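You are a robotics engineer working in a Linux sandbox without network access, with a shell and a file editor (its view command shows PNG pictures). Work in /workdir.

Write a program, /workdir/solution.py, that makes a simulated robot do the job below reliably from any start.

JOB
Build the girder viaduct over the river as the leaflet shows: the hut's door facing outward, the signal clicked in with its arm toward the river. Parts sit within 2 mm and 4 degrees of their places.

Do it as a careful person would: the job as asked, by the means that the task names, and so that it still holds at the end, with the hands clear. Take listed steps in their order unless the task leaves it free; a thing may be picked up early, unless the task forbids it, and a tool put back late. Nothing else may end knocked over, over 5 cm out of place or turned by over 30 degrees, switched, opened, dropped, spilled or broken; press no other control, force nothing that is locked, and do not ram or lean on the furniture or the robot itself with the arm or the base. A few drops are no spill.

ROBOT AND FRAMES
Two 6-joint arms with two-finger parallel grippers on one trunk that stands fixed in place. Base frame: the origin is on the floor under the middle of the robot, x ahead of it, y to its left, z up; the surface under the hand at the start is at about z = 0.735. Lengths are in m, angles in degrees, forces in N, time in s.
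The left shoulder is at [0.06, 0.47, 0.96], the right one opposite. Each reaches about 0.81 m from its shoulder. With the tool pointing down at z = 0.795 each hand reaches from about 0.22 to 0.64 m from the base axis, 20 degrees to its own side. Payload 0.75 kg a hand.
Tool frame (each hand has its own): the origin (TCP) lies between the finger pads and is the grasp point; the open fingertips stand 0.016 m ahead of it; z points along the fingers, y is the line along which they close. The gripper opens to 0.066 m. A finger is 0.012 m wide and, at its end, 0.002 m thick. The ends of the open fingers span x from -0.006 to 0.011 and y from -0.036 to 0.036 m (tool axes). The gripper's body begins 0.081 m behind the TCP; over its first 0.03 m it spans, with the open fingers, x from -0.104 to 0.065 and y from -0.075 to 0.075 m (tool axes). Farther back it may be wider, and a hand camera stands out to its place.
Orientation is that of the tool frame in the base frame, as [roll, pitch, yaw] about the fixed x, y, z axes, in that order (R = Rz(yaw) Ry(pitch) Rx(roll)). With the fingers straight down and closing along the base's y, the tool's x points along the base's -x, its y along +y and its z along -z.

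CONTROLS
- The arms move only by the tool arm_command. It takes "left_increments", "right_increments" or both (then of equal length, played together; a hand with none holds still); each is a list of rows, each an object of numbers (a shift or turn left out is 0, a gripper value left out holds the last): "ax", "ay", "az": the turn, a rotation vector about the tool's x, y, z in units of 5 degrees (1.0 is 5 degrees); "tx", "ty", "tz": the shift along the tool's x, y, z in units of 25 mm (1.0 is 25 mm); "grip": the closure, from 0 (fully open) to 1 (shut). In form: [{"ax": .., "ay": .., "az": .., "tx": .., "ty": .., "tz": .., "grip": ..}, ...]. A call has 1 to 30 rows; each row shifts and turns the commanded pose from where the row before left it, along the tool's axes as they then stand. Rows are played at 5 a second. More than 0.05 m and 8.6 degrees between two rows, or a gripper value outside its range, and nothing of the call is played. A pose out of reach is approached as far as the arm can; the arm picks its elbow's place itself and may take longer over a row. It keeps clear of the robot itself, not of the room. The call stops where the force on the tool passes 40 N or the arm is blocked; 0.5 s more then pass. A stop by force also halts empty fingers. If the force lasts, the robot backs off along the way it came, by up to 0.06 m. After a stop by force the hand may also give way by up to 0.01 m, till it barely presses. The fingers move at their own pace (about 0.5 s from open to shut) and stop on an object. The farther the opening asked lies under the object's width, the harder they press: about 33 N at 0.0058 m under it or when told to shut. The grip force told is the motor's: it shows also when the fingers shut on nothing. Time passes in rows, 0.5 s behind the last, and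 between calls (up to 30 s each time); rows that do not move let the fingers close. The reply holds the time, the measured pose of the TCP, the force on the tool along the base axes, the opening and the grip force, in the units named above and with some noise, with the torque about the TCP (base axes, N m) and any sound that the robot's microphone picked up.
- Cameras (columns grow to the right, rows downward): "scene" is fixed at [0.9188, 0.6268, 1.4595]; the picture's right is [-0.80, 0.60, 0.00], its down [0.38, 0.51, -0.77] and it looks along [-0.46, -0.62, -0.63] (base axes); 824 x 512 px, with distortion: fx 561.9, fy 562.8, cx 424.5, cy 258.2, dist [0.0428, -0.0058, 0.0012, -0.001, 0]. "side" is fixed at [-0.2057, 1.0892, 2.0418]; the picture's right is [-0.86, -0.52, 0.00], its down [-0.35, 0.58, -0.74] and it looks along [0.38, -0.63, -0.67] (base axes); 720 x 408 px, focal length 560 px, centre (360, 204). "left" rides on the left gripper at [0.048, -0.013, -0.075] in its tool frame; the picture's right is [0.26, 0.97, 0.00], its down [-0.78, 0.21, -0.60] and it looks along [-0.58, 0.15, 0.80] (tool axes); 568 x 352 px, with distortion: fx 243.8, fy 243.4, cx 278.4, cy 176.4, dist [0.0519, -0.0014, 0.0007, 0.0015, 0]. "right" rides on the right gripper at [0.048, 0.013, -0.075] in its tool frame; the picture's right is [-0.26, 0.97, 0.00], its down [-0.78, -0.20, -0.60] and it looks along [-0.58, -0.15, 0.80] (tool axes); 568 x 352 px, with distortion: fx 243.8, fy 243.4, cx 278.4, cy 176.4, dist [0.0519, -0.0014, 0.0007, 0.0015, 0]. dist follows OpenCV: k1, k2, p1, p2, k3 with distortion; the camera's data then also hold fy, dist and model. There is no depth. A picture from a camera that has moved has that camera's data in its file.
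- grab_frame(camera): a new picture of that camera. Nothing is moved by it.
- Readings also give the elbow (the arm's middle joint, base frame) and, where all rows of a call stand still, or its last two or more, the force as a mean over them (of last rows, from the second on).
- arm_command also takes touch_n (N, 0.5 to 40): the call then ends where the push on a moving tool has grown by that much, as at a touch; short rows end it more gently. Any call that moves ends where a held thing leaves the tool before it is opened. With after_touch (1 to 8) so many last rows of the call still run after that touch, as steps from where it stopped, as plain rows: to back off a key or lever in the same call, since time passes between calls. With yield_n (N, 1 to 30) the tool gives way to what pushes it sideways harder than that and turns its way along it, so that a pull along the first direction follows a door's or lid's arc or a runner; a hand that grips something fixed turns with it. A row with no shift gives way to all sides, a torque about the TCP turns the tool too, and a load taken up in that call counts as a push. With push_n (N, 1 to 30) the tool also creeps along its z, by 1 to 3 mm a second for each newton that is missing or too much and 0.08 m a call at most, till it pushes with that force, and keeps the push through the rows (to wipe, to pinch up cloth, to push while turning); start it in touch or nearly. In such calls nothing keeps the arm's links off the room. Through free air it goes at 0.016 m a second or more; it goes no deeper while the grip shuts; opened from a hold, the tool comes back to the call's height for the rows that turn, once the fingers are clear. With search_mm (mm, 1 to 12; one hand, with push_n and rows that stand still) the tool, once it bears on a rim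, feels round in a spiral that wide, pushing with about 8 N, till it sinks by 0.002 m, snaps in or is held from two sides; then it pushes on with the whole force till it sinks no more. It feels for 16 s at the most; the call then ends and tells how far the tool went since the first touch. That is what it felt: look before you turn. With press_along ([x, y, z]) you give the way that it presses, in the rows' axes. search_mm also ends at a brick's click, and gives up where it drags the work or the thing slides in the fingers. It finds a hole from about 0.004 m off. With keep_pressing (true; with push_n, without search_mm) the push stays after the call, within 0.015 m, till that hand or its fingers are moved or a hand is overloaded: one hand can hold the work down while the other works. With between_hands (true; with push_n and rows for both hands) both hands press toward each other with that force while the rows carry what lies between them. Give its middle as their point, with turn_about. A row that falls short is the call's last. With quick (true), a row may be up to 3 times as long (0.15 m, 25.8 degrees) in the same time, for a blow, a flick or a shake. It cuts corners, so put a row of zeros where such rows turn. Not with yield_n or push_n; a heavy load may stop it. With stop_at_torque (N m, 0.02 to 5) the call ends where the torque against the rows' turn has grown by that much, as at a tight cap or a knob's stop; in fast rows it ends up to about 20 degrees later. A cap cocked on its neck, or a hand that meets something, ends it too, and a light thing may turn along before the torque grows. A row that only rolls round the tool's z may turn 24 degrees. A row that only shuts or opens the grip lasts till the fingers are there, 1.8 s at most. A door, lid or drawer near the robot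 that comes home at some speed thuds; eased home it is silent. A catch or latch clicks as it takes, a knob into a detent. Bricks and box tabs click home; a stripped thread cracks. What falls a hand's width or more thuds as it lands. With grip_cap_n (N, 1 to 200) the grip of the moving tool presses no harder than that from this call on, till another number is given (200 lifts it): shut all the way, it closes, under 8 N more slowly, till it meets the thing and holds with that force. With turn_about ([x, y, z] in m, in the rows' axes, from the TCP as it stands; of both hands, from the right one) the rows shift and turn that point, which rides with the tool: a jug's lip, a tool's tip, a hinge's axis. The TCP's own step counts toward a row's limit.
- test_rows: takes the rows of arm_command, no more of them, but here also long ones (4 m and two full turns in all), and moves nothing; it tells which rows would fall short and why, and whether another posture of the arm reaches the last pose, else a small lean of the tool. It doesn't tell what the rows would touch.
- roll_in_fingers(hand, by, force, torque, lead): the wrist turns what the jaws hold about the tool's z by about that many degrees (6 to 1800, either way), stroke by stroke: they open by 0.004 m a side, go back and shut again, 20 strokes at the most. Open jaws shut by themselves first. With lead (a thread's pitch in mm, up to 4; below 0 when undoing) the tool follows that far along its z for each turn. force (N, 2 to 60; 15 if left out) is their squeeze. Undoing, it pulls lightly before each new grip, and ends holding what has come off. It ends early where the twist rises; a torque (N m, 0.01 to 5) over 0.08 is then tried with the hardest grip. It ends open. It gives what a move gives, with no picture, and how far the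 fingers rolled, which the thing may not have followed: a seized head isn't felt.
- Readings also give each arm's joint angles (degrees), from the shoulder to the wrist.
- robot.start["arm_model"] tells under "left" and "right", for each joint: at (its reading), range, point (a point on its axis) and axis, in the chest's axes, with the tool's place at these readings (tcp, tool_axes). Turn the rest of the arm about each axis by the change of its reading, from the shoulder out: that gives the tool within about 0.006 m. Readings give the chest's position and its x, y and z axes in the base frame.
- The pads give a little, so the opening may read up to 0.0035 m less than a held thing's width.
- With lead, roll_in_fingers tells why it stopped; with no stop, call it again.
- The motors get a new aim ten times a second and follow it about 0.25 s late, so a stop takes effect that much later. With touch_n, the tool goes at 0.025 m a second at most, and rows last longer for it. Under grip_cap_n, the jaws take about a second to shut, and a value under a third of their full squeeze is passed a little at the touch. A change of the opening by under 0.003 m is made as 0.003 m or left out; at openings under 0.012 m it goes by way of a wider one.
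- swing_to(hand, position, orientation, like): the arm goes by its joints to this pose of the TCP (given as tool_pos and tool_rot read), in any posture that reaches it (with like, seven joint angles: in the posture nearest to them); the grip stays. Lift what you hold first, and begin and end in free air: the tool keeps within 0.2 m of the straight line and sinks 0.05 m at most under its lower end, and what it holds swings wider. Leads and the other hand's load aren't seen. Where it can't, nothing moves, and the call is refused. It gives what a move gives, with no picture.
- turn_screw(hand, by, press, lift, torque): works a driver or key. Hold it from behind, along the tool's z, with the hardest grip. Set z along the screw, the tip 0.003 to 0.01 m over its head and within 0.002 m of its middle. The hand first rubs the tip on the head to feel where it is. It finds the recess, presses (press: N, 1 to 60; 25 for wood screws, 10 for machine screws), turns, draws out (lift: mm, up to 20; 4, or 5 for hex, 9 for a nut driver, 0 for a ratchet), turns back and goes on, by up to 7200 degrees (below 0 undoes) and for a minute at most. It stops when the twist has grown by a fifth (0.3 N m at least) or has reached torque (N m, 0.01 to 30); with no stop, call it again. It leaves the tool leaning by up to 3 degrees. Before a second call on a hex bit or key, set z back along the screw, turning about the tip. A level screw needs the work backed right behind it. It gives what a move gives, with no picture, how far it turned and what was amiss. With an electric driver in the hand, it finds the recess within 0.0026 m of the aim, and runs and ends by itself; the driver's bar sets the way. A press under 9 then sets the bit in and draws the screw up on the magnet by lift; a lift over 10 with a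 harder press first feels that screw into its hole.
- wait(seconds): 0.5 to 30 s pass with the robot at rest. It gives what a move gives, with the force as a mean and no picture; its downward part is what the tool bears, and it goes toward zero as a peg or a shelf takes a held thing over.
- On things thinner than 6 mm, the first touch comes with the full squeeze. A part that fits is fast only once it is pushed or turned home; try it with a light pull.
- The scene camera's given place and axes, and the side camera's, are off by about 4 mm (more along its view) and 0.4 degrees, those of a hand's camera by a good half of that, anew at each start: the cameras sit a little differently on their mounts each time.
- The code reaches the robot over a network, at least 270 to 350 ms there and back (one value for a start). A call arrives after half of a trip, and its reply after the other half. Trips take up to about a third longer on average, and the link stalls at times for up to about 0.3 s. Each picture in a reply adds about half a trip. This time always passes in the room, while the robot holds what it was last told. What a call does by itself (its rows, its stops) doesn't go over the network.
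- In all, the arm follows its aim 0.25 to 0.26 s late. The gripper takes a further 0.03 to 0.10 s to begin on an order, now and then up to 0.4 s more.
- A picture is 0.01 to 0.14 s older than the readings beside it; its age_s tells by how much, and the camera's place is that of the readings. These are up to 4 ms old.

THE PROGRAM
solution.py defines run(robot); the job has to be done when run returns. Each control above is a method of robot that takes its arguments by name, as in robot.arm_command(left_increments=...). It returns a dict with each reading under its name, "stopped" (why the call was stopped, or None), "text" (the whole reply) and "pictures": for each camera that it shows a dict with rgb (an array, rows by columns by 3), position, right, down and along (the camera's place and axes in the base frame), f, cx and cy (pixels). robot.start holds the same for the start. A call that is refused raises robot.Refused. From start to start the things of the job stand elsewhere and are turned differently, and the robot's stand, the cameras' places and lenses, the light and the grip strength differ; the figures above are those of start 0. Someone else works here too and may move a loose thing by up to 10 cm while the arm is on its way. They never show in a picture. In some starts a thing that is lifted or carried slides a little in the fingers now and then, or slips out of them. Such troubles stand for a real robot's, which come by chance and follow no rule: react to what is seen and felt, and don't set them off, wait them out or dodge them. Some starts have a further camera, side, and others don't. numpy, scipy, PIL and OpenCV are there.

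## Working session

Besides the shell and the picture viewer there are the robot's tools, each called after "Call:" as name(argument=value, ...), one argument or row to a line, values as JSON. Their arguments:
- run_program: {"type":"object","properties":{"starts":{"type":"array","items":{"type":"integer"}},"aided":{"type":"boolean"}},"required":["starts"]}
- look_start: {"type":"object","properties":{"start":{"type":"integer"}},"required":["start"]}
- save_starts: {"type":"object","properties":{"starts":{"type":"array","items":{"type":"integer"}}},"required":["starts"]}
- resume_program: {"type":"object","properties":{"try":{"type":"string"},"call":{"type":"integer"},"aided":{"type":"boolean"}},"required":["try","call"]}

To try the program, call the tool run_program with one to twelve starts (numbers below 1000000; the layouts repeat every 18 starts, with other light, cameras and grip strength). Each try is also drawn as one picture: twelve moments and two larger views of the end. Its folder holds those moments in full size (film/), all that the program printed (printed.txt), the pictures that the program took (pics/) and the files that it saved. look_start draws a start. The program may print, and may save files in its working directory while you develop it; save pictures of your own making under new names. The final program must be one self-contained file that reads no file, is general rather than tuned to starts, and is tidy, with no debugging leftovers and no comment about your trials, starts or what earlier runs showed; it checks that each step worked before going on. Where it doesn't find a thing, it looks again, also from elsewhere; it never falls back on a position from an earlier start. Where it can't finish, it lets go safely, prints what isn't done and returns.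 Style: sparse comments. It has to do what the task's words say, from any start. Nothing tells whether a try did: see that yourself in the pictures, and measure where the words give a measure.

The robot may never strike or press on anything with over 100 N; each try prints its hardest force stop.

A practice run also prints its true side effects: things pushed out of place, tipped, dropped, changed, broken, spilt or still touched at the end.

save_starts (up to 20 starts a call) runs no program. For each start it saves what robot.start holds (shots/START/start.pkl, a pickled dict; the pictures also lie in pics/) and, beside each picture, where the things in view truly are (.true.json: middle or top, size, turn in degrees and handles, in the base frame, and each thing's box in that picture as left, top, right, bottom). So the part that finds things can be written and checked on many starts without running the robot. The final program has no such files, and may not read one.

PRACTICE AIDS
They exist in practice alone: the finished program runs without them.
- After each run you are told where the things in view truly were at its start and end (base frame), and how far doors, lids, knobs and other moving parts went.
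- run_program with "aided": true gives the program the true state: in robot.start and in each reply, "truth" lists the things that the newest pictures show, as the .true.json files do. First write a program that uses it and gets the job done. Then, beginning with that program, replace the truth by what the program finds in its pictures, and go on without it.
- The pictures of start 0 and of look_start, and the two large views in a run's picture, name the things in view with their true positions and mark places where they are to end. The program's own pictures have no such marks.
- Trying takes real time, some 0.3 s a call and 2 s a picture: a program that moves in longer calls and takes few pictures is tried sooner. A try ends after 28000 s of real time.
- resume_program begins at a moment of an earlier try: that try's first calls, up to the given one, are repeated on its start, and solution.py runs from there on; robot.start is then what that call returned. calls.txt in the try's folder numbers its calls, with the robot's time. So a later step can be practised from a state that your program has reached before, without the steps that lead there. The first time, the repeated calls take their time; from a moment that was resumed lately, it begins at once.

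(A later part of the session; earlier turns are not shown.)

```bash
cd /workdir && cat src/l_skills.py
```

```text
# ---------------------------------------------------------------- handling a part

SPARE = np.array([0.3, 1.3, 0.8, 0.5, 0.5, 0.6]) * DEG  # more than the play of each joint
AROUND = rot(2, np.arange(12) * 30 * DEG)[:, :, 0]
PECKS = 22
SWERVE = 0.2  # the hand swings outward by this much over the last millimetres down
WALLS = {"short girder": 26, "short deck": 12}  # height of the abutment's wall, past which these have to sink


def sole(kind):
    points = PART_STUDS[kind]
    return points[points[:, 2] < 0.1]


class Fitter(Rig):
    """Takes, passes and sets parts."""

    def glide(self, arm, goal, step=6):
        start = arm.pose()
        d = offset(start, goal)
        count = int(np.linalg.norm(d * (1, 1, 1, 150, 150, 150)) / step) + 2
        self.follow(arm, arm.solve(np.array([nudged(start, d * t) for t in eased(count)])))

    def line_up(self, arm, goal, back, sides):
        """Stops behind the goal and a little aside, so that no joint has to turn back on the way in; gives that side."""
        q = arm.solve(goal)
        starts = arm.solve(np.array([shifted(goal, back + side) for side in sides]))
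        runs, straight = q - starts, q - arm.solve(shifted(goal, back))
        merit = np.where(np.abs(straight) > 0.4 * DEG, runs * np.sign(straight), np.abs(runs))
        k = np.argmax((merit / (0.15, 0.4, 0.6, 1, 0.6, 1))[:, [0, 1, 2, 4]].min(1))
        start, top = starts[k], starts[k] - np.sign(runs[k]) * np.maximum(SPARE, np.abs(runs[k]) * 10 / np.linalg.norm(back))
        rise = max(0, (arm.pose(start) - arm.pose())[:3, 3] @ unit(back))
        clear = arm.solve(shifted(arm.pose(), rise * unit(back)))
        legs = [np.linspace(a, b, 2 + int(np.abs(b - a).max() / (2.5 * DEG)) + 1)[1:] for a, b in ((arm.joints, clear), (clear, top))]
        aims = self.aims_for(arm, np.concatenate(legs[int(rise == 0):] + [np.linspace(top, start, 7)]))
        a, b = forward(aims[-2:])  # the controller saves up small turns: leave it half way between its limits
        centred = inverse(nudged(b, np.r_[0, 0, 0, 0.27 * DEG * unit(offset(a, b)[3:])]))
        self.command(arm, np.insert(aims, -1, centred, 0))
        return sides[k]

    def inch(self, arm, target, point, way=UP):
        """Shifts a point that rides with the tool to the target, above all across the way, turning no main joint back."""
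        miss = target - apply(arm.pose(arm.arrival), point[None])[0]
        A = forward(arm.aim)
        turns = (inverse(shifted(np.array([A] * 3), np.eye(3) / 10)) - arm.aim)[:, :3].T
        moves, weights = np.linalg.inv(turns) * np.sign(arm.drag[:3]), np.eye(3) - 0.65 * np.outer(way, way)
        move = moves @ nnls(weights @ moves, weights @ miss)[0]
        shares = np.linspace(0, 1, 2 + int(np.linalg.norm(move) / 3.5))[1:]
        self.command(arm, np.array([inverse(shifted(A, move * t)) for t in shares]))

    def set_grip(self, arm, width):
        self.command(arm, np.array([arm.aim]), width)

    def check(self, arm, body, mm, deg):
        """Looks at a part that may have moved about this much, also from a spotting hand; tells whether it was seen well."""
        self.world.loosen(body, mm, deg)
        best = 0
        for hand in [arm.hand] + ([self.spotter.hand] if self.spotter else []):
            self.look(hand, body)
            best = max(best, body.support or 0)
        return best >= SURE

    def post(self, arm):
        """Has the other hand watch what this one holds."""
        if not self.spotter:
            self.spotter = self.go_and_see([self.other(arm)], arm.held)
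        return self.spotter

    def watch(self, arm, mm, deg):
        """Makes sure how the held part lies in the fingers."""
        body = arm.held
        if not (self.check(arm, body, mm, deg) or self.post(arm) and self.check(arm, body, 2, 5)):
            body.unwanted = True
            raise Trouble("it is not clear how the %s lies in the hand" % body.kind)

    def idle(self):
        return [arm for arm in self.arms.values() if not arm.held]

    def examine(self, body):
        """Looks at a loose part from close by; counts it as missing unless it shows well."""
        seen = 0
        for _ in range(3):
            arm = self.go_and_see(self.idle(), body) if seen < 2 else None
            if arm:
                seen += self.check(arm, body, *((0.3, 0.5) if seen else (1.5, 2)))
        body.misses = 0
        if not seen:
            self.world.lose(body)

    def verify(self, body, arm=None):
        """Looks whether a built part sits in its place, first from where this arm is; if not, it counts as loose."""
        votes = 0
        for _ in range(4):
            arm = arm or self.go_and_see(self.idle(), body)
            body.misses = 0
            if arm:
                self.look(arm.hand, body)
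                votes += -1 if body.misses else (body.support or 0) >= SURE
            arm = None
            if not -2 < votes < 1:
                break
        LOG("   verified", body.kind, votes)  #dev
        body.misses = 0
        if votes < 0:
            body.step = None
            self.examine(body)

    def open(self, arm, gap):
        self.set_grip(arm, min(arm.width + 2 * gap + 1, OPEN))
        arm.free = False

    def withdraw(self, arm, distance=RUN_UP):
        self.glide(arm, backed(arm.pose(), distance), 5)

    def run_up(self, arm, body, grasp, opening):
        """How far behind a grasp the open fingers have to stop to be well clear of things."""
        backs = RUN_UP + 13 * np.arange(4)
        poses = np.array([backed(grasp, back) for back in backs])
        q, terrain, shape = arm.solve(body.pose @ poses), self.terrain(), probe(arm.hand, opening)
        possible = (leeway(q) > 2 * DEG) & ~self.blocked(arm, q, terrain, shape, 1)
        clear = 1 + 2 * (overlap(body.kind, poses, opening) < -9) + ~self.blocked(arm, q, terrain, shape, 2)
        return backs[np.argmax(possible * clear)]

    def take(self, arm, body, grasp, width, gap):
        """Shuts the fingers on a part, from this pose of the tool on it."""
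        planned, opening = body.pose @ grasp, min(width + 2 * gap, OPEN)
        run = self.run_up(arm, body, grasp, opening)
        self.travel(arm, arm.solve(backed(planned, run)), grip=opening)
        if not self.check(arm, body, 1, 1.5):
            if not body.arm:
                self.world.lose(body)
            raise Trouble("the %s is not where it was" % body.kind)
        goal = body.pose @ grasp
        if np.linalg.norm(offset(planned, goal) * (1, 1, 1, 60, 60, 60)) > 14:
            raise Trouble("the %s has moved" % body.kind)
        try:
            way, near = goal[:3, 2], run - 14
            side = self.line_up(arm, goal, -near * way, 2.2 * AROUND @ goal[:3, :3].T)
            for back in [*np.linspace(near, 5, 1 + int(near / 10))[1:], 0]:
                self.inch(arm, goal[:3, 3] - back * way + back / near * side, np.zeros(3), way)
            miss = (inv(goal) @ arm.pose())[:3, 3]  #dev
            try:
                self.set_grip(arm, 0)
            except Trouble:
                self.set_grip(arm, 0)
            LOG("shut", arm.width, width, miss, run)  #dev
            if not -3.5 < arm.width - width < 1.5 + 0.1 * width or arm.width < 1.5:
                raise Trouble("the fingers did not shut on the " + body.kind)
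        except Trouble:
            self.set_grip(arm, opening)
            self.withdraw(arm, run)
            if body.local is not None:
                self.world.loosen(body, 3, 5)
            raise

    def pick(self, plan):
        (arm, k, _), body = plan.legs[0], plan.body
        grasp = inv(body.pose) @ plan.picks[arm].tools[k]
        self.park(self.other(arm))
        body.failures.append((arm, "take", plan.poses[k]))
        self.take(arm, body, grasp, plan.widths[k], plan.picks[arm].gaps[k])
        body.failures.pop()
        self.world.attach(body, arm, plan.poses[k])
        self.glide(arm, shifted(arm.pose(), 28 * UP), 5)
        self.watch(arm, 0.5, 2)

    def hand_over(self, plan):
        (taker, k, air), body = plan.legs[1], plan.body
        giver = body.arm
        self.park(taker)
        body.failures.append((taker, "pass", plan.poses[k]))
        self.travel(giver, giver.solve(air @ inv(body.local)))
        self.check(giver, body, 1, 3)
        self.take(taker, body, plan.poses[k], plan.widths[k], GAPS[0])
        body.failures.pop()
        self.world.attach(body, taker, plan.poses[k])
        self.open(giver, GAPS[0])
        self.withdraw(giver)
        self.park(giver)
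        self.watch(taker, 0.5, 2)

    def bearers(self, step):
        return [b for b in self.world.parts if b.step in BEARERS.get(step, ())]

    def doubted(self, body, misses):
        """Whether more pictures than these speak against a part, and nothing built rests on it."""
        return body.local is not None and body.misses > misses and not any(body in self.bearers(b.step) for b in self.world.parts)

    def bedding(self, step):
        """How far the parts on which this one will rest stand off their own places."""
        kind, place = LEAFLET[step]
        feet, shifts = apply(self.world.river.pose @ place, sole(kind)) - UP, [np.zeros(3)]
        for body in self.bearers(step):
            if self.doubted(body, 2):
                raise Trouble("the %s under the %s may have been disturbed" % (body.kind, kind))
            seat = self.world.misfit(body, body.step)[1]
            under = feet[depth_in(body.model.solids, apply(inv(seat), feet)) > -2]
            shifts.append((apply(body.pose @ inv(seat), under) - under).mean(0) * (1, 1, 0))
        return np.mean(shifts[1:] or shifts, 0)

    def peck(self, arm, body, place, trim, fresh):
        """Lowers the held part once onto its place, given in the river's frame; tells whether it has gone in."""
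        river, feet = self.world.river, sole(body.kind)
        wall = WALLS.get(body.kind, POCKET_DEPTH)
        sides = 2.6 * AROUND if wall == POCKET_DEPTH else np.array([(-1.4 * np.sign(place[0, 3]), 5 * s, 0) for s in SIDES])

        def miss():
            return offset(river.pose @ place, body.pose)

        def lower(height, aside=0):
            self.inch(arm, (river.pose @ place)[:3, 3] + height * UP + trim + aside, body.local[:3, 3])
            LOG("      ", height, degs(miss()))  #dev

        for _ in range(3):
            goal = shifted(river.pose @ place, POCKET_DEPTH * UP + trim) @ inv(body.local)
            if np.linalg.norm(offset(goal, arm.pose())[3:]) > 12 * DEG or leeway(arm.solve(goal)) < -DEG:
                raise Trouble("the %s has turned in the fingers" % body.kind)
            side = self.line_up(arm, goal, (wall + 7) * UP, sides @ river.pose[:3, :3].T)
            if not fresh:
                self.watch(arm, 0.5, 2.5)
                fresh = True
            LOG("   top", degs(miss()))  #dev
            ends = np.cross(miss()[3:], feet @ body.pose[:3, :3].T)
            if np.abs(ends[:, :2]).max() < 0.3 and np.abs(miss()[3:5]).max() < 0.9 * DEG:
                break
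        for height in sorted({wall + 8.5, wall + 5.5, wall + 2.5, min(wall + 2.5, 20.5), 11.5, 8.5, POCKET_DEPTH}, reverse=True):
            arm.free = height > POCKET_DEPTH
            lower(height, side * (height - POCKET_DEPTH) / (wall + 7))
            if POCKET_DEPTH < height < wall < height + 6:
                self.watch(arm, 0.3, 2)
            if miss()[2] > height + 4 or np.abs(miss()[3:]).max() > 2 * DEG:
                arm.free = False
                return False
        for height in (2.5, 1, 0):
            lower(height)
            if self.snapped and body.kind == "signal":
                return True
            if miss()[2] > 5:
                break
            self.watch(arm, 0.7, 2.5)
            proud = (apply(inv(river.pose) @ body.pose, feet) - apply(place, feet))[:, 2].max()
            LOG("   proud", proud, degs(miss()))  #dev
            if proud < 3.2:
                return body.kind != "signal" or self.click(arm)
            if proud > 5:
                break
        return False

    def click(self, arm):
        """Presses straight down, harder and harder, until the click is heard."""
        rest = arm.joints
        lean = arm.jacobian()[2] / -STIFFNESS
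        for force in range(8, 35, 4):
            if not self.snapped:
                self.command(arm, np.linspace(arm.aim, rest + force * lean, 4)[1:])
                LOG("   press", force, (arm.joints - rest) / DEG, force * lean / DEG, degs(offset(arm.pose(rest), arm.pose())))  #dev
                if np.linalg.norm((arm.pose() - arm.pose(rest))[:2, 3]) > 5:
                    break
        self.command(arm, np.linspace(arm.aim, rest, 5)[1:])
        self.world.jolt()
        return self.snapped

    def seat(self, plan, step):
        world, body, arm = self.world, plan.body, plan.body.arm
        place = inv(world.river.pose) @ plan.end
        wall = WALLS.get(body.kind, POCKET_DEPTH)
        body.failures.append((arm, "set", inv(body.local)))
        self.park(self.other(arm))
        self.travel(arm, arm.solve(shifted(plan.end, (wall + 20) * UP) @ inv(body.local)))
        arm.dip = 25
        self.snapped &= body.kind != "signal"
        trim = SWERVE * unit((arm.base.local[:3, 3] - body.pose[:3, 3]) * (1, 1, 0))
        try:
            self.watch(arm, 1, 3)
            for n in range(PECKS):
                if n == 3:
                    self.glide(arm, shifted(arm.pose(), (wall + 13) * UP), 5)
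                    arm.dip = wall + 20
                    self.post(arm)
                vary = 0.25 * np.sqrt(max(n - 4, 0)) * rot(2, 2.4 * n)[:, 0]
                aim = shifted(place, (self.bedding(step) + vary) @ world.river.pose[:3, :3])
                if self.peck(arm, body, aim, trim, n == 0):
                    break
                miss = offset(world.river.pose @ aim, body.pose)[:3]
                trim = trim - np.clip(miss, -1.2, 1.2) * (1, 1, 0) * (miss[2] < POCKET_DEPTH + 1) / (n + 4)
            else:
                raise Trouble("the %s does not go in" % body.kind)
        except Trouble:
            self.back_off(arm, wall + 20)
            raise
        finally:
            arm.dip = 0
        LOG("IN", body.kind, "after", n + 1, "trim", trim)  #dev
        body.failures.pop()
        self.let_go(arm, plan.gap, world.misfit(body, step)[1], step)
        self.verify(body, arm)
        if body.step is None and (body.local is None or world.misfit(body, step)[0] > 1):
            raise Trouble("the %s does not sit right" % body.kind)
        LOG("   misfit", degs(offset(world.misfit(body, step)[1], body.pose)))  #dev

    def lay_down(self, plan):
        body, arm = plan.body, plan.body.arm
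        self.park(self.other(arm))
        self.travel(arm, arm.solve(shifted(plan.end, 25 * UP) @ inv(body.local)))
        spare = 1.5 if self.check(arm, body, 1, 3) else 6
        self.glide(arm, shifted(plan.end, 10 * UP) @ inv(body.local), 4)
        self.inch(arm, plan.end[:3, 3] + spare * UP, body.local[:3, 3])
        self.let_go(arm, plan.gap, plan.goal)
        if not self.check(arm, body, 1, 1.5):
            self.examine(body)

    def let_go(self, arm, gap, rest, step=None):
        """Leaves the held part, which should come to rest in this pose; it is in doubt until it has been seen there."""
        body, arm.held = arm.held, None
        body.unwanted, body.step, body.misses = False, step, 2
        self.world.put(body, rest, spread(0.3, 0.5), self.world.river)
        self.open(arm, gap)
        self.park(self.other(arm))
        self.withdraw(arm)
```

```bash
cd /workdir && cat src/g_world.py src/m_main.py
```

```text
# ---------------------------------------------------------------- the world, as a Kalman filter

SLACK = np.array([0.03, 0.03, 0.04, 0.06, 0.06, 0.1]) * DEG
SEEN, SURE = 0.42, 0.55  # shares of its edges that a thing must show to be followed, and to be relied on
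ENOUGH = 9  # edge points needed to tell either way
PLAY = {kind: spread((0.6, 0.6, 0.25), (0.4, 0.4, 0.6)) if "deck" in kind else spread((0.4, 0.4, 0.2), (0.6, 0.6, 0.4))
        if "girder" in kind else spread(0.18, (0.2, 0.2, 0.5)) for kind in KIT}  # of a part in its seat


class Body(Rigid):
    def __init__(self, kind, local=None, arm=None, model=None):
        super().__init__(local, arm)
        self.kind, self.model = kind, model or MODELS[kind]
        self.step = None  # of the leaflet, once it is built in
        self.last = None  # where it was when it went missing
        self.unwanted = False  # to be laid aside
        self.failures, self.excused = [], 0
        self.misses = 0  # pictures in a row that did not show it where it is thought to be
        self.eyes = []  # where it was last looked at from
        self.support = None  # in the last picture, if that could tell


class World:
    """Estimates the arms' errors, the cameras' places and the things' poses together."""

    def __init__(self, start):
        self.rng = np.random.default_rng(0)
        self.P = np.zeros((0, 0))
        self.rigids = []
        self.arms = {hand: Arm(hand, start) for hand in HANDS}
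        self.cameras, self.jaws = {}, {}
        for hand, arm in self.arms.items():
            arm.slot = self.extend(np.diag(np.r_[np.array([1, 1, 1, 3, 3, 4.5]) * DEG, SLACK] ** 2))
            self.add(arm.base, spread((8, 8, 3), (0.4, 0.4, 0.1)))
            self.cameras[hand] = self.add(arm.camera, self.mounting(arm.camera, 2, 0.25))
            self.jaws[hand] = [self.add(Body("finger", T, arm, FINGERS[s]), spread(0.25, 0.5))
                               for s in SIDES for T in [frame(None, (0, s * arm.width / 2, 0))]]
        for name in set(start["pictures"]) - set(HANDS):
            camera = Rigid(given_pose(start["pictures"][name]))
            self.cameras[name] = self.add(camera, self.mounting(camera, 4, 0.45))
        self.river, self.board = (self.add(Body(kind), np.zeros((6, 6))) for kind in ("river scene", "board"))
        self.parts = [self.add(Body(kind), np.zeros((6, 6))) for kind, count in KIT.items() for _ in range(count)]

    @staticmethod
    def mounting(camera, mm, deg):
        turn = twice(camera.local[:3, :3])
        return turn @ spread((mm, mm, 2 * mm), deg) @ turn.T

    def extend(self, cov):
        n = len(self.P)
        self.P = np.pad(self.P, (0, len(cov)))
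        self.P[n:, n:] = cov
        return slice(n, len(self.P))

    def add(self, rigid, cov):
        rigid.slot = self.extend(cov)
        self.rigids.append(rigid)
        return rigid

    def bodies(self):
        return [b for b in [self.river, self.board] + self.parts if b.local is not None]

    def still_life(self, without=()):
        posed = [(b.model, b.pose) for b in self.bodies() if not b.arm and b not in without]
        return posed + ([] if self.board.local is None else [(MODELS["leaflet"], self.board.pose)])

    def moving(self, camera):
        posed = [(b.model, b.pose) for b in self.parts if b.arm]
        return posed + [solid for hand, arm in self.arms.items() for solid in arm.solids(hand == camera)]

    def tool_motion(self, arm):
        A = np.zeros((6, len(self.P)))
        A[:, arm.slot] = np.tile(arm.jacobian(), 2)
        A[:, arm.base.slot] = carry(arm.pose()[:3, 3] - arm.base.local[:3, 3])
        return A

    def motion(self, rigid):
        """The nudge of this pose for each change of the state."""
        A, turn = np.zeros((6, len(self.P))), np.eye(6)
        if rigid.arm:
            tool = rigid.arm.pose()
            A, turn = carry(rigid.pose[:3, 3] - tool[:3, 3]) @ self.tool_motion(rigid.arm), twice(tool[:3, :3])
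        A[:, rigid.slot] = turn
        return A

    def relative(self, rigid, other):
        return self.motion(rigid) - carry(rigid.pose[:3, 3] - other.pose[:3, 3]) @ self.motion(other)

    def doubt(self, body, other=None):
        """How far this body's ends may be from where they are thought to be, against the river or another thing."""
        A = self.relative(body, other or self.river)
        variance = np.diag(A @ self.P @ A.T)
        return np.sqrt(variance[:3].sum() + variance[3:].sum() * min(body.model.radius, 60) ** 2 / 2)

    def shift(self, dx):
        for arm in self.arms.values():
            arm.bias, arm.slack = np.array([arm.bias, arm.slack]) + dx[arm.slot].reshape(2, 6)
        for rigid in self.rigids:
            if rigid.local is not None:
                rigid.local = nudged(rigid.local, dx[rigid.slot])

    def redefine(self, rigid, A, cov):
        """Makes this pose's error A times the state's, plus fresh noise."""
        F = np.eye(len(self.P))
        F[rigid.slot] = A
        self.P = F @ self.P @ F.T
        self.P[rigid.slot, rigid.slot] += cov

    def put(self, body, pose, cov, beside=None):
        body.local, body.arm = pose, None
        A = carry(pose[:3, 3] - beside.pose[:3, 3]) @ self.motion(beside) if beside else 0
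        self.redefine(body, A, cov)

    def loosen(self, body, mm, deg):
        """Allows for a slide and a turn of about this much; a held part turns most easily about the pinch."""
        if body.arm:
            C = carry(body.local[:3, 3] - PINCH)
            self.P[body.slot, body.slot] += C @ spread((mm, mm / 4, mm), (deg / 4, deg, deg / 4)) @ C.T
        else:
            self.P[body.slot, body.slot] += spread((mm, mm, mm / 2), (deg / 2, deg / 2, deg))

    def misfit(self, body, step):
        """How far a part is off this step's place, 1 being as much as is safe, and the nearest right pose."""
        kind, place = LEAFLET[step]
        seats = self.river.pose @ place @ TWINS[kind]
        errors = [max(np.linalg.norm(d[:3]) / 1.8, np.linalg.norm(d[3:]) / (3.5 * DEG)) for d in (offset(T, body.pose) for T in seats)]
        return min(errors), seats[np.argmin(errors)]

    def settle(self, body, kept):
        """Draws a built part toward its seat, in which it has a little play."""
        seat = self.misfit(body, body.step)[1]
        body.local = nudged(seat, kept * offset(seat, body.local))
        self.redefine(body, self.motion(body) - (1 - kept) * self.relative(body, self.river), (1 - kept ** 2) * PLAY[body.kind])

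    def lose(self, body):
        body.last, body.step, body.misses, body.unwanted = body.pose[:3, 3], None, 0, False
        if body.arm:
            body.arm.held = None
        body.local = body.arm = None

    def attach(self, body, arm, grasp):
        """Notes that the fingers have centred and squared this part."""
        local = inv(arm.pose()) @ body.pose
        if body.arm:
            body.arm.held = None
        pinch = apply(local @ grasp, PINCH[None])[0]
        turn = np.cross(local[:3, :3] @ grasp[:3, 1], (0, 1, 0))
        C = carry(local[:3, 3] - pinch)
        body.local, body.arm = nudged(local, C @ np.r_[0, -pinch[1], 0, turn]), arm
        arm.held, arm.gripped = body, arm.width
        self.redefine(body, 0, C @ spread((1, 0.5, 1), (1.5, 2, 1)) @ C.T)

    def jolt(self):
        """Allows for the board having been pushed a little, with all that is on it."""
        G = np.zeros((len(self.P), 6))
        for body in self.bodies():
            if not body.arm:
                G[body.slot] = carry(body.pose[:3, 3] - self.river.pose[:3, 3])
        self.P += G @ spread((1.5, 1.5, 0), (0, 0, 0.2)) @ G.T

    def read(self, reply):
        """Takes in the motors' readings; what is loose in a joint changes as that joint moves."""
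        for arm in self.arms.values():
            before = arm.joints
            arm.read(reply)
            kept = np.exp(-np.abs(arm.joints - before) / (25 * DEG))
            k = np.arange(arm.slot.start + 6, arm.slot.stop)
            self.P[k] *= kept[:, None]
            self.P[:, k] *= kept
            self.P[k, k] += SLACK ** 2 * (1 - kept ** 2)
            arm.slack = arm.slack * kept

    def sight(self, view, camera, bodies):
        eye = self.cameras[camera]
        view.pose = eye.pose
        stage = Stage(view, self.still_life() + self.moving(camera))
        seen = [(b, Edges(stage, b.model, b.pose)) for b in bodies]
        return [(b, edges, self.relative(b, eye)) for b, edges in seen if len(edges) > 2]

    def fit(self, sightings, total, widths):
        """The change of state that fits these edges, when the state has already been changed by total."""
        dx, H = np.zeros(len(self.P)), 0
        for width in widths:
            H, g = np.zeros_like(self.P), np.zeros(len(self.P))
            for _, edges, A in sightings:
                weight, target = edges.information(edges.jacobian @ (A @ dx), width)
                own = edges.jacobian.T @ (edges.jacobian * weight[:, None])
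                blunt = np.linalg.inv(np.eye(6) + own @ spread(0.04, 0.03))
                H += A.T @ (blunt @ own @ A)
                g += A.T @ (blunt @ (edges.jacobian.T @ (weight * target)))
            dx = np.linalg.solve(np.eye(len(H)) + self.P @ H, self.P @ g - total)
        return dx, H

    def track(self, view, camera, bodies, least=SEEN):
        """Fits these bodies to a picture; tells the share of their edges found, or None if too few are in view."""
        sightings = self.sight(view, camera, bodies)
        if sum(edges.contrast.sum() for _, edges, _ in sightings) < ENOUGH:
            return None
        body, edges, A = max(sightings, key=lambda s: len(s[1]))
        cov = A @ self.P @ A.T + spread(0.01, 0.01)
        wander = np.sqrt(np.mean(np.concatenate([((e.jacobian @ (B @ self.P @ B.T)) * e.jacobian).sum(1)
                                                 for _, e, B in sightings])))
        starts = [np.zeros(6)]
        if wander > 1.1:
            starts = sweep([s[1] for s in sightings], body.pose[:3, 3], cov, self.rng)[0][:3]
        results = []
        for d in starts:
            total = self.P @ A.T @ np.linalg.solve(cov, d)
            self.shift(total)
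            for reach, widths in ((4, (1.8, 1.4, 1.1)), (2.5, (1, 0.8, 0.7)))[int(wander < 0.5):]:
                seen = [(b, e.measure(reach), B) for b, e, B in self.sight(view, camera, bodies)]
                dx, H = self.fit(seen, total, widths)
                self.shift(dx)
                total = total + dx
            shares = np.array([(e.support(e.jacobian @ (B @ dx)), e.contrast.sum()) for _, e, B in seen]).reshape(-1, 2)
            share = shares[:, 0] @ shares[:, 1] / (shares[:, 1].sum() + 1e-9)
            strain = (A @ total) @ np.linalg.solve(cov, A @ total)
            results.append((share - 0.002 * strain, share, total, H, seen, shares))
            self.shift(-total)
        _, share, total, H, seen, shares = max(results, key=lambda r: r[0])
        for (b, _, _), (own, mass) in zip(seen, shares):
            b.support = own if mass >= ENOUGH else None
        if share >= least:
            self.shift(total)
            self.P = np.linalg.solve(np.eye(len(H)) + self.P @ H, self.P)
            self.P = (self.P + self.P.T) / 2
        view.pose = self.cameras[camera].pose
        return share

    def observe(self, view, camera, focus=None):
        """Takes in a picture: first the things that are well known, then the others one by one."""
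        bodies = self.bodies()
        for b in bodies:
            b.support = None
            if b.step is not None:
                self.settle(b, 0.9)
            elif b is not self.river:
                self.loosen(b, 0.02, 0.02)
        firm = [b for b in bodies if not b.arm and self.doubt(b) < 1]
        share = self.track(view, camera, firm)
        for b in bodies:
            if b not in firm:
                self.track(view, camera, [b])
        for b in self.parts:
            if b.local is not None and b.support is not None and camera in HANDS:
                self.question(view, camera, b, b is focus)
        return share

    def question(self, view, camera, body, keenly):
        """Tries other poses for a part that does not show well, and counts the pictures that speak against it."""
        built, odd = body.step is not None, False
        if body.support < ((0.4, 0.62), (0.5, 0.8))[built][keenly]:
            odd = self.rethink(view, camera, body, body.local, 0.15 - keenly * (0.05 if built else 0.1))
        if keenly and body.arm:
            for turn in np.outer((15, 30, 45, 60, 80), SIDES).ravel():
                if body.support < SURE:
                    R = rot(1, turn * DEG)
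                    self.rethink(view, camera, body, frame(R, PINCH - R @ PINCH) @ body.local, 0.1)
        elif keenly and body.kind == "hut":
            odd |= self.rethink(view, camera, body, body.local @ frame(rot(2, np.pi)), 0.03)
        body.misses = body.misses + 1 if body.support < 0.33 or built and odd else 0

    def rethink(self, view, camera, body, guess, gain):
        """Tells whether another pose near the guess fits the picture better by this much; a loose part is moved there."""
        before = self.P.copy(), body.local, body.support
        least = max(body.support + gain, SURE)
        body.local = guess
        self.loosen(body, 5, 12 if body.arm else 6)
        better = (self.track(view, camera, [body], least) or 0) >= least and body.support is not None
        LOG("   rethought", body.kind, body.step, before[2], body.support, degs(offset(before[1], body.local))) if better else None  #dev
        if body.step is not None:
            better = better and self.misfit(body, body.step)[0] > 1.1
        if body.step is not None or not better:
            self.P, body.local, body.support = before
        return better


# ---------------------------------------------------------------- the job

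PATIENCE = 7000  # seconds


class Builder(Fitter):
    """Finds the kit and builds it up, step by step."""

    def overhead(self):
        """The free space if anything might stand anywhere."""
        terrain = self.terrain()
        terrain.layers = np.maximum(terrain.layers, MAT + 125)
        return terrain

    def rise(self, arm, terrain):
        """Takes a hand up by the shortest way into the free space of this terrain."""
        shape, T = probe(arm.hand, arm.width), arm.pose()
        inward = unit((arm.base.local[:3, 3] - T[:3, 3]) * (1, 1, 0))
        moves = sorted((h * UP + d * inward for h in range(0, 300, 30) for d in (0, 50, 110)), key=np.linalg.norm)
        postures = np.clip(arm.solve(np.array([shifted(T, move) for move in moves])), LOWEST, HIGHEST)
        postures = postures[~self.blocked(arm, postures, terrain, shape, 1)]
        if not len(postures) or np.abs(postures[0] - arm.joints).max() > DEG:
            self.travel(arm, postures[0] if len(postures) else PARKED)

    def survey(self, points, count):
        """Pictures from above that show these points from several sides."""
        rng, terrain = self.world.rng, self.overhead()
        options = []
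        for arm in self.arms.values():
            self.rise(arm, terrain)
            spots = points[rng.permutation(len(points))[:min(24, 2 * count)]]
            q = np.concatenate([self.viewpoints(arm, spot, rng.uniform(250, 285) / np.sin(dip * DEG), [dip], terrain)
                                for spot in spots for dip in (55, 75)])
            q = q[rng.permutation(len(q))[:700]]
            sharp, lines = self.sightlines(arm, q, points)
            options += [(arm, *option) for option in zip(q, np.minimum(sharp / 0.75, 1) ** 2, lines)]
        if not options:
            return []
        sharp, lines = (np.array([option[k] for option in options], np.float32) for k in (2, 3))
        need, chosen = np.ones_like(sharp), []
        for _ in range(count):
            k = np.argmax((sharp * need).sum(1))
            chosen.append(options[k][:2])
            alike = np.exp(((lines * lines[k]).sum(2) - 1) / 0.15)
            need *= 1 - sharp[k] * (0.55 + 0.42 * alike)
        views = []
        for arm in self.arms.values():
            todo = [q for owner, q in chosen if owner is arm]
            if todo:
                self.park(self.other(arm))
            while todo:
                k = np.argmin([np.abs(q - arm.joints).sum() for q in todo])
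                self.travel(arm, todo.pop(k), terrain, grip=14)
                views.append(self.look(arm.hand))
        return views

    def missing(self):
        return [b for b in self.world.parts if b.local is None]

    def loose(self):
        return [b for b in self.world.parts if b.local is not None and b.step is None]

    def held(self):
        return next((b for b in self.world.parts if b.arm), None)

    def open_steps(self):
        return sorted(set(range(len(LEAFLET))) - {b.step for b in self.world.parts})

    def search(self, centre=None, radius=130):
        """Looks for the missing parts around a place, or all over the table."""
        world = self.world
        local = grid(np.arange(-490, 491, 28), np.arange(-230, 181, 28), 0).reshape(-1, 3)
        points = apply(world.river.pose, local[(local[:, 1] < 116) | (np.abs(local[:, 0]) > 210)])
        if centre is not None:
            distance = np.linalg.norm((points - centre)[:, :2], axis=1)
            points = points[distance < distance.min() + radius]
        views = self.survey(points, 14 if centre is None else 4)
        if centre is None:
            for arm in self.arms.values():
                self.park(arm)
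        views.append(self.look("scene"))
        low, high = points.min(0)[:2] - 20, points.max(0)[:2] + 20
        for sure, again in ((0.7, False), (0.62, False), (0.56, True)):
            if again and doubtful:
                views += self.survey(np.array([fit.pose[:3, 3] for fit in doubtful]), 1 + 2 * min(len(doubtful), 3))
            elif again:
                break
            for view in views:
                self.restate(view)
            doubtful = find_parts(world, views, self.terrain(), low, high, sure)
            LOG("search", centre, sure, "missing", [b.kind for b in self.missing()], [(f.kind, round(float(f.support), 2)) for f in doubtful])  #dev
            if not self.missing():
                break
        if centre is None:
            self.clutter = np.maximum(self.fixtures, strange_things(world, views))
            cv2.imwrite("clutter.png", np.uint8(np.clip((self.terrain().bare - 725) * 2.5, 0, 255))[::-1, ::-1])  #dev

    def get_bearings(self):
        world = self.world
        views = {camera: View(picture) for camera, picture in self.robot.start["pictures"].items()}
        for hand in HANDS:
            world.track(views[hand], hand, world.jaws[hand])
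        for turn in (0, 30, 55, None):
            if lock_on_river(world, views):
                break
            if turn is None:
                raise Trouble("the river scene is nowhere to be seen")
            for side, arm in zip(SIDES, self.arms.values()):
                self.rise(arm, self.overhead())
                self.travel(arm, PARKED + np.array([side * turn, 0, -20, 0, 15, 0]) * DEG, self.overhead())
            views = {camera: self.picture(camera) for camera in views}
        for camera, view in views.items():
            world.observe(view, camera)
        self.search()

    def take_stock(self):
        """Follows up on parts that seem to have moved, and brings the list of what is built up to date."""
        world = self.world
        for body in world.parts[::-1]:
            if body.step is not None and self.doubted(body, 2 if self.held() else 1):
                LOG("suspect", body.kind, body.step, body.misses)  #dev
                self.verify(body)
            elif body.step is None and not self.held() and self.doubted(body, 1):
                LOG("suspect", body.kind, body.step, body.misses)  #dev
                self.examine(body)
        for body in self.missing():
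            if body.local is None and body.last is not None and not self.held():
                centre, body.last = body.last, None
                self.search(centre)
        for step, (kind, _) in enumerate(LEAFLET):
            borne = len(self.bearers(step)) == len(BEARERS.get(step, ()))
            for body in world.parts:
                if body.step == step and not borne:
                    body.step = None
            for body in self.loose():
                fast = not body.arm and (kind != "signal" or self.snapped)
                if body.kind == kind and borne and fast and step in self.open_steps() and world.misfit(body, step)[0] < 1:
                    body.step = step

    def covering(self, kind, pose, margin, others):
        """The highest of these parts that stands on or over a part in this pose, or within the margin of it."""
        points = apply(pose, PART_STUDS[kind])
        for other in sorted(others, key=lambda b: -b.pose[2, 3]):
            d = apply(other.pose, PART_STUDS[other.kind])[:, None] - points
            if ((np.linalg.norm(d[..., :2], axis=2) < margin) & (d[..., 2] > 0)).any():
                return other
        return None

    def clearings(self, body):
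        """Some poses in which this part could be left on the mat, away from the others."""
        world, terrain = self.world, self.terrain([body])
        spots = apply(world.river.pose, grid(np.arange(-340, 341, 20), np.arange(-180, 81, 20), 0).reshape(-1, 3))
        rests = [rest for rest, tipping in RESTS[body.kind] if tipping > 12 * DEG]
        poses = frame(rot(2, world.rng.uniform(0, 2 * np.pi, 2000)), spots[world.rng.integers(len(spots), size=2000)])
        poses = poses @ np.array(rests)[world.rng.integers(len(rests), size=2000) * (world.rng.random(2000) < 0.5)]
        points = apply(poses, PART_STUDS[body.kind])
        margin = (terrain.layers[(slice(None), *terrain.cells(points))].max(2) < MAT + 2).sum(0)
        margin[np.abs(terrain.bare[terrain.cells(points)] - MAT).max(1) > 2] = 0
        order = np.argsort(np.linalg.norm(poses[:, :3, 3] - body.pose[:3, 3], axis=1) - 200 * np.minimum(margin, 5))
        return poses[order[margin[order] > 2][:150:5]]

    def carry_on(self, plan, finish):
        """Does the next leg of a plan."""
        LOG("PLAN", self.open_steps()[:1], plan.body.kind, "aside" * plan.body.unwanted, DESC(plan))  #dev
        if not plan.legs:
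            raise Trouble("there is no way to move the " + plan.body.kind)
        if not plan.body.arm:
            self.pick(plan)
        elif len(plan.legs) > 1:
            self.hand_over(plan)
        else:
            finish(plan)

    def clear_away(self, body):
        body.unwanted = True
        self.carry_on(Plan(self, body, self.clearings(body), self.terrain([body]), 1), self.lay_down)

    def advance(self, step):
        """Does the next thing that this step of the leaflet needs."""
        kind, place = LEAFLET[step]
        goals, held = self.world.river.pose @ place @ TWINS[kind], self.held()
        if held and (held.unwanted or held.kind != kind or len(held.failures) > 2 + held.excused):
            held.excused = len(held.failures)
            return self.clear_away(held)
        bodies = [held] if held else [b for b in self.loose() if b.kind == kind]
        if not bodies:
            self.search()
            raise Trouble("no %s was in sight" % kind)
        squatter = self.covering(kind, goals[0], 11, [b for b in self.loose() if not b.arm])
        if squatter and (held or squatter.kind != kind):
            return self.clear_away(held or self.uppermost(squatter))
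        bodies.sort(key=lambda b: -(inv(self.world.river.pose) @ b.pose)[0, 3] * np.sign(place[0, 3]))
        plans = []
        for body in [squatter] if squatter else bodies:
            if all(plan.cost > PASS for plan in plans):
                plans.append(Plan(self, body, goals, self.terrain([body])))
        plan = min(plans, key=lambda p: p.cost)
        if not held and self.uppermost(plan.body) is not plan.body:
            return self.clear_away(self.uppermost(plan.body))
        if not plan.legs:
            return self.clear_away(held or self.hindrance(plan.body, goals))
        plan.body.unwanted = False
        self.carry_on(plan, lambda last: self.seat(last, step))
        DUMP("s%d" % (step + 1), self) if plan.body.step == step else None  #dev

    def uppermost(self, body):
        """This part, or the topmost of the loose ones that lie on it."""
        higher = [b for b in self.loose() if apply(b.pose, FILLING[b.kind])[:, 2].mean() > apply(body.pose, FILLING[body.kind])[:, 2].mean() + 2]
        top = self.covering(body.kind, body.pose, 3, higher)
        return self.uppermost(top) if top else body

    def hindrance(self, body, goals):
        """A neighbour without which this part could be brought to its goal, else the part itself."""
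        others = [b for b in self.loose() if b is not body]
        others.sort(key=lambda b: min(np.linalg.norm((b.pose - T)[:2, 3]) for T in (body.pose, goals[0])))
        return next((b for b in others[:3] if Plan(self, body, goals, self.terrain([body, b]), 2).legs), body)

    def inspect(self):
        """Looks the finished work over."""
        parts = self.world.parts
        self.survey(np.array([body.pose[:3, 3] for body in parts]), 4)
        LOG("INSPECT", [round(float(self.world.misfit(b, b.step)[0]), 1) for b in parts], [b.misses for b in parts])  #dev
        for body in parts:
            body.misses *= 2
        self.take_stock()

    def build(self):
        setbacks = np.zeros(len(LEAFLET) + 1)
        while setbacks.max() < 12 and self.clock < PATIENCE:
            try:
                self.take_stock()
                if not self.open_steps():
                    self.inspect()
                if not self.open_steps():
                    return
                setbacks[self.open_steps()[0]] += 0.2
                self.advance(self.open_steps()[0])
            except Exception as trouble:
                print("Trying again:", trouble)
                LOG("TROUBLE", trouble if isinstance(trouble, Trouble) else "BUG " + traceback.format_exc())  #dev
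                setbacks[(self.open_steps() + [-1])[0]] += 1

    def knock_off(self):
        """Puts down what is still held and takes the hands away."""
        for _ in range(10):
            try:
                if self.held():
                    self.clear_away(self.held())
                    continue
                for arm in self.arms.values():
                    self.park(arm)
                return
            except Exception as trouble:
                print("While clearing up:", trouble)


def run(robot):
    builder = Builder(robot)
    try:
        builder.get_bearings()
        DUMP("s0", builder)  #dev
        builder.build()
    except Trouble as trouble:
        print("Stopped:", trouble)
    builder.knock_off()
    left = [LEAFLET[step][0] for step in builder.open_steps()]
    print("Not built in: " + ", ".join(left) if left else "The viaduct is built.")
```

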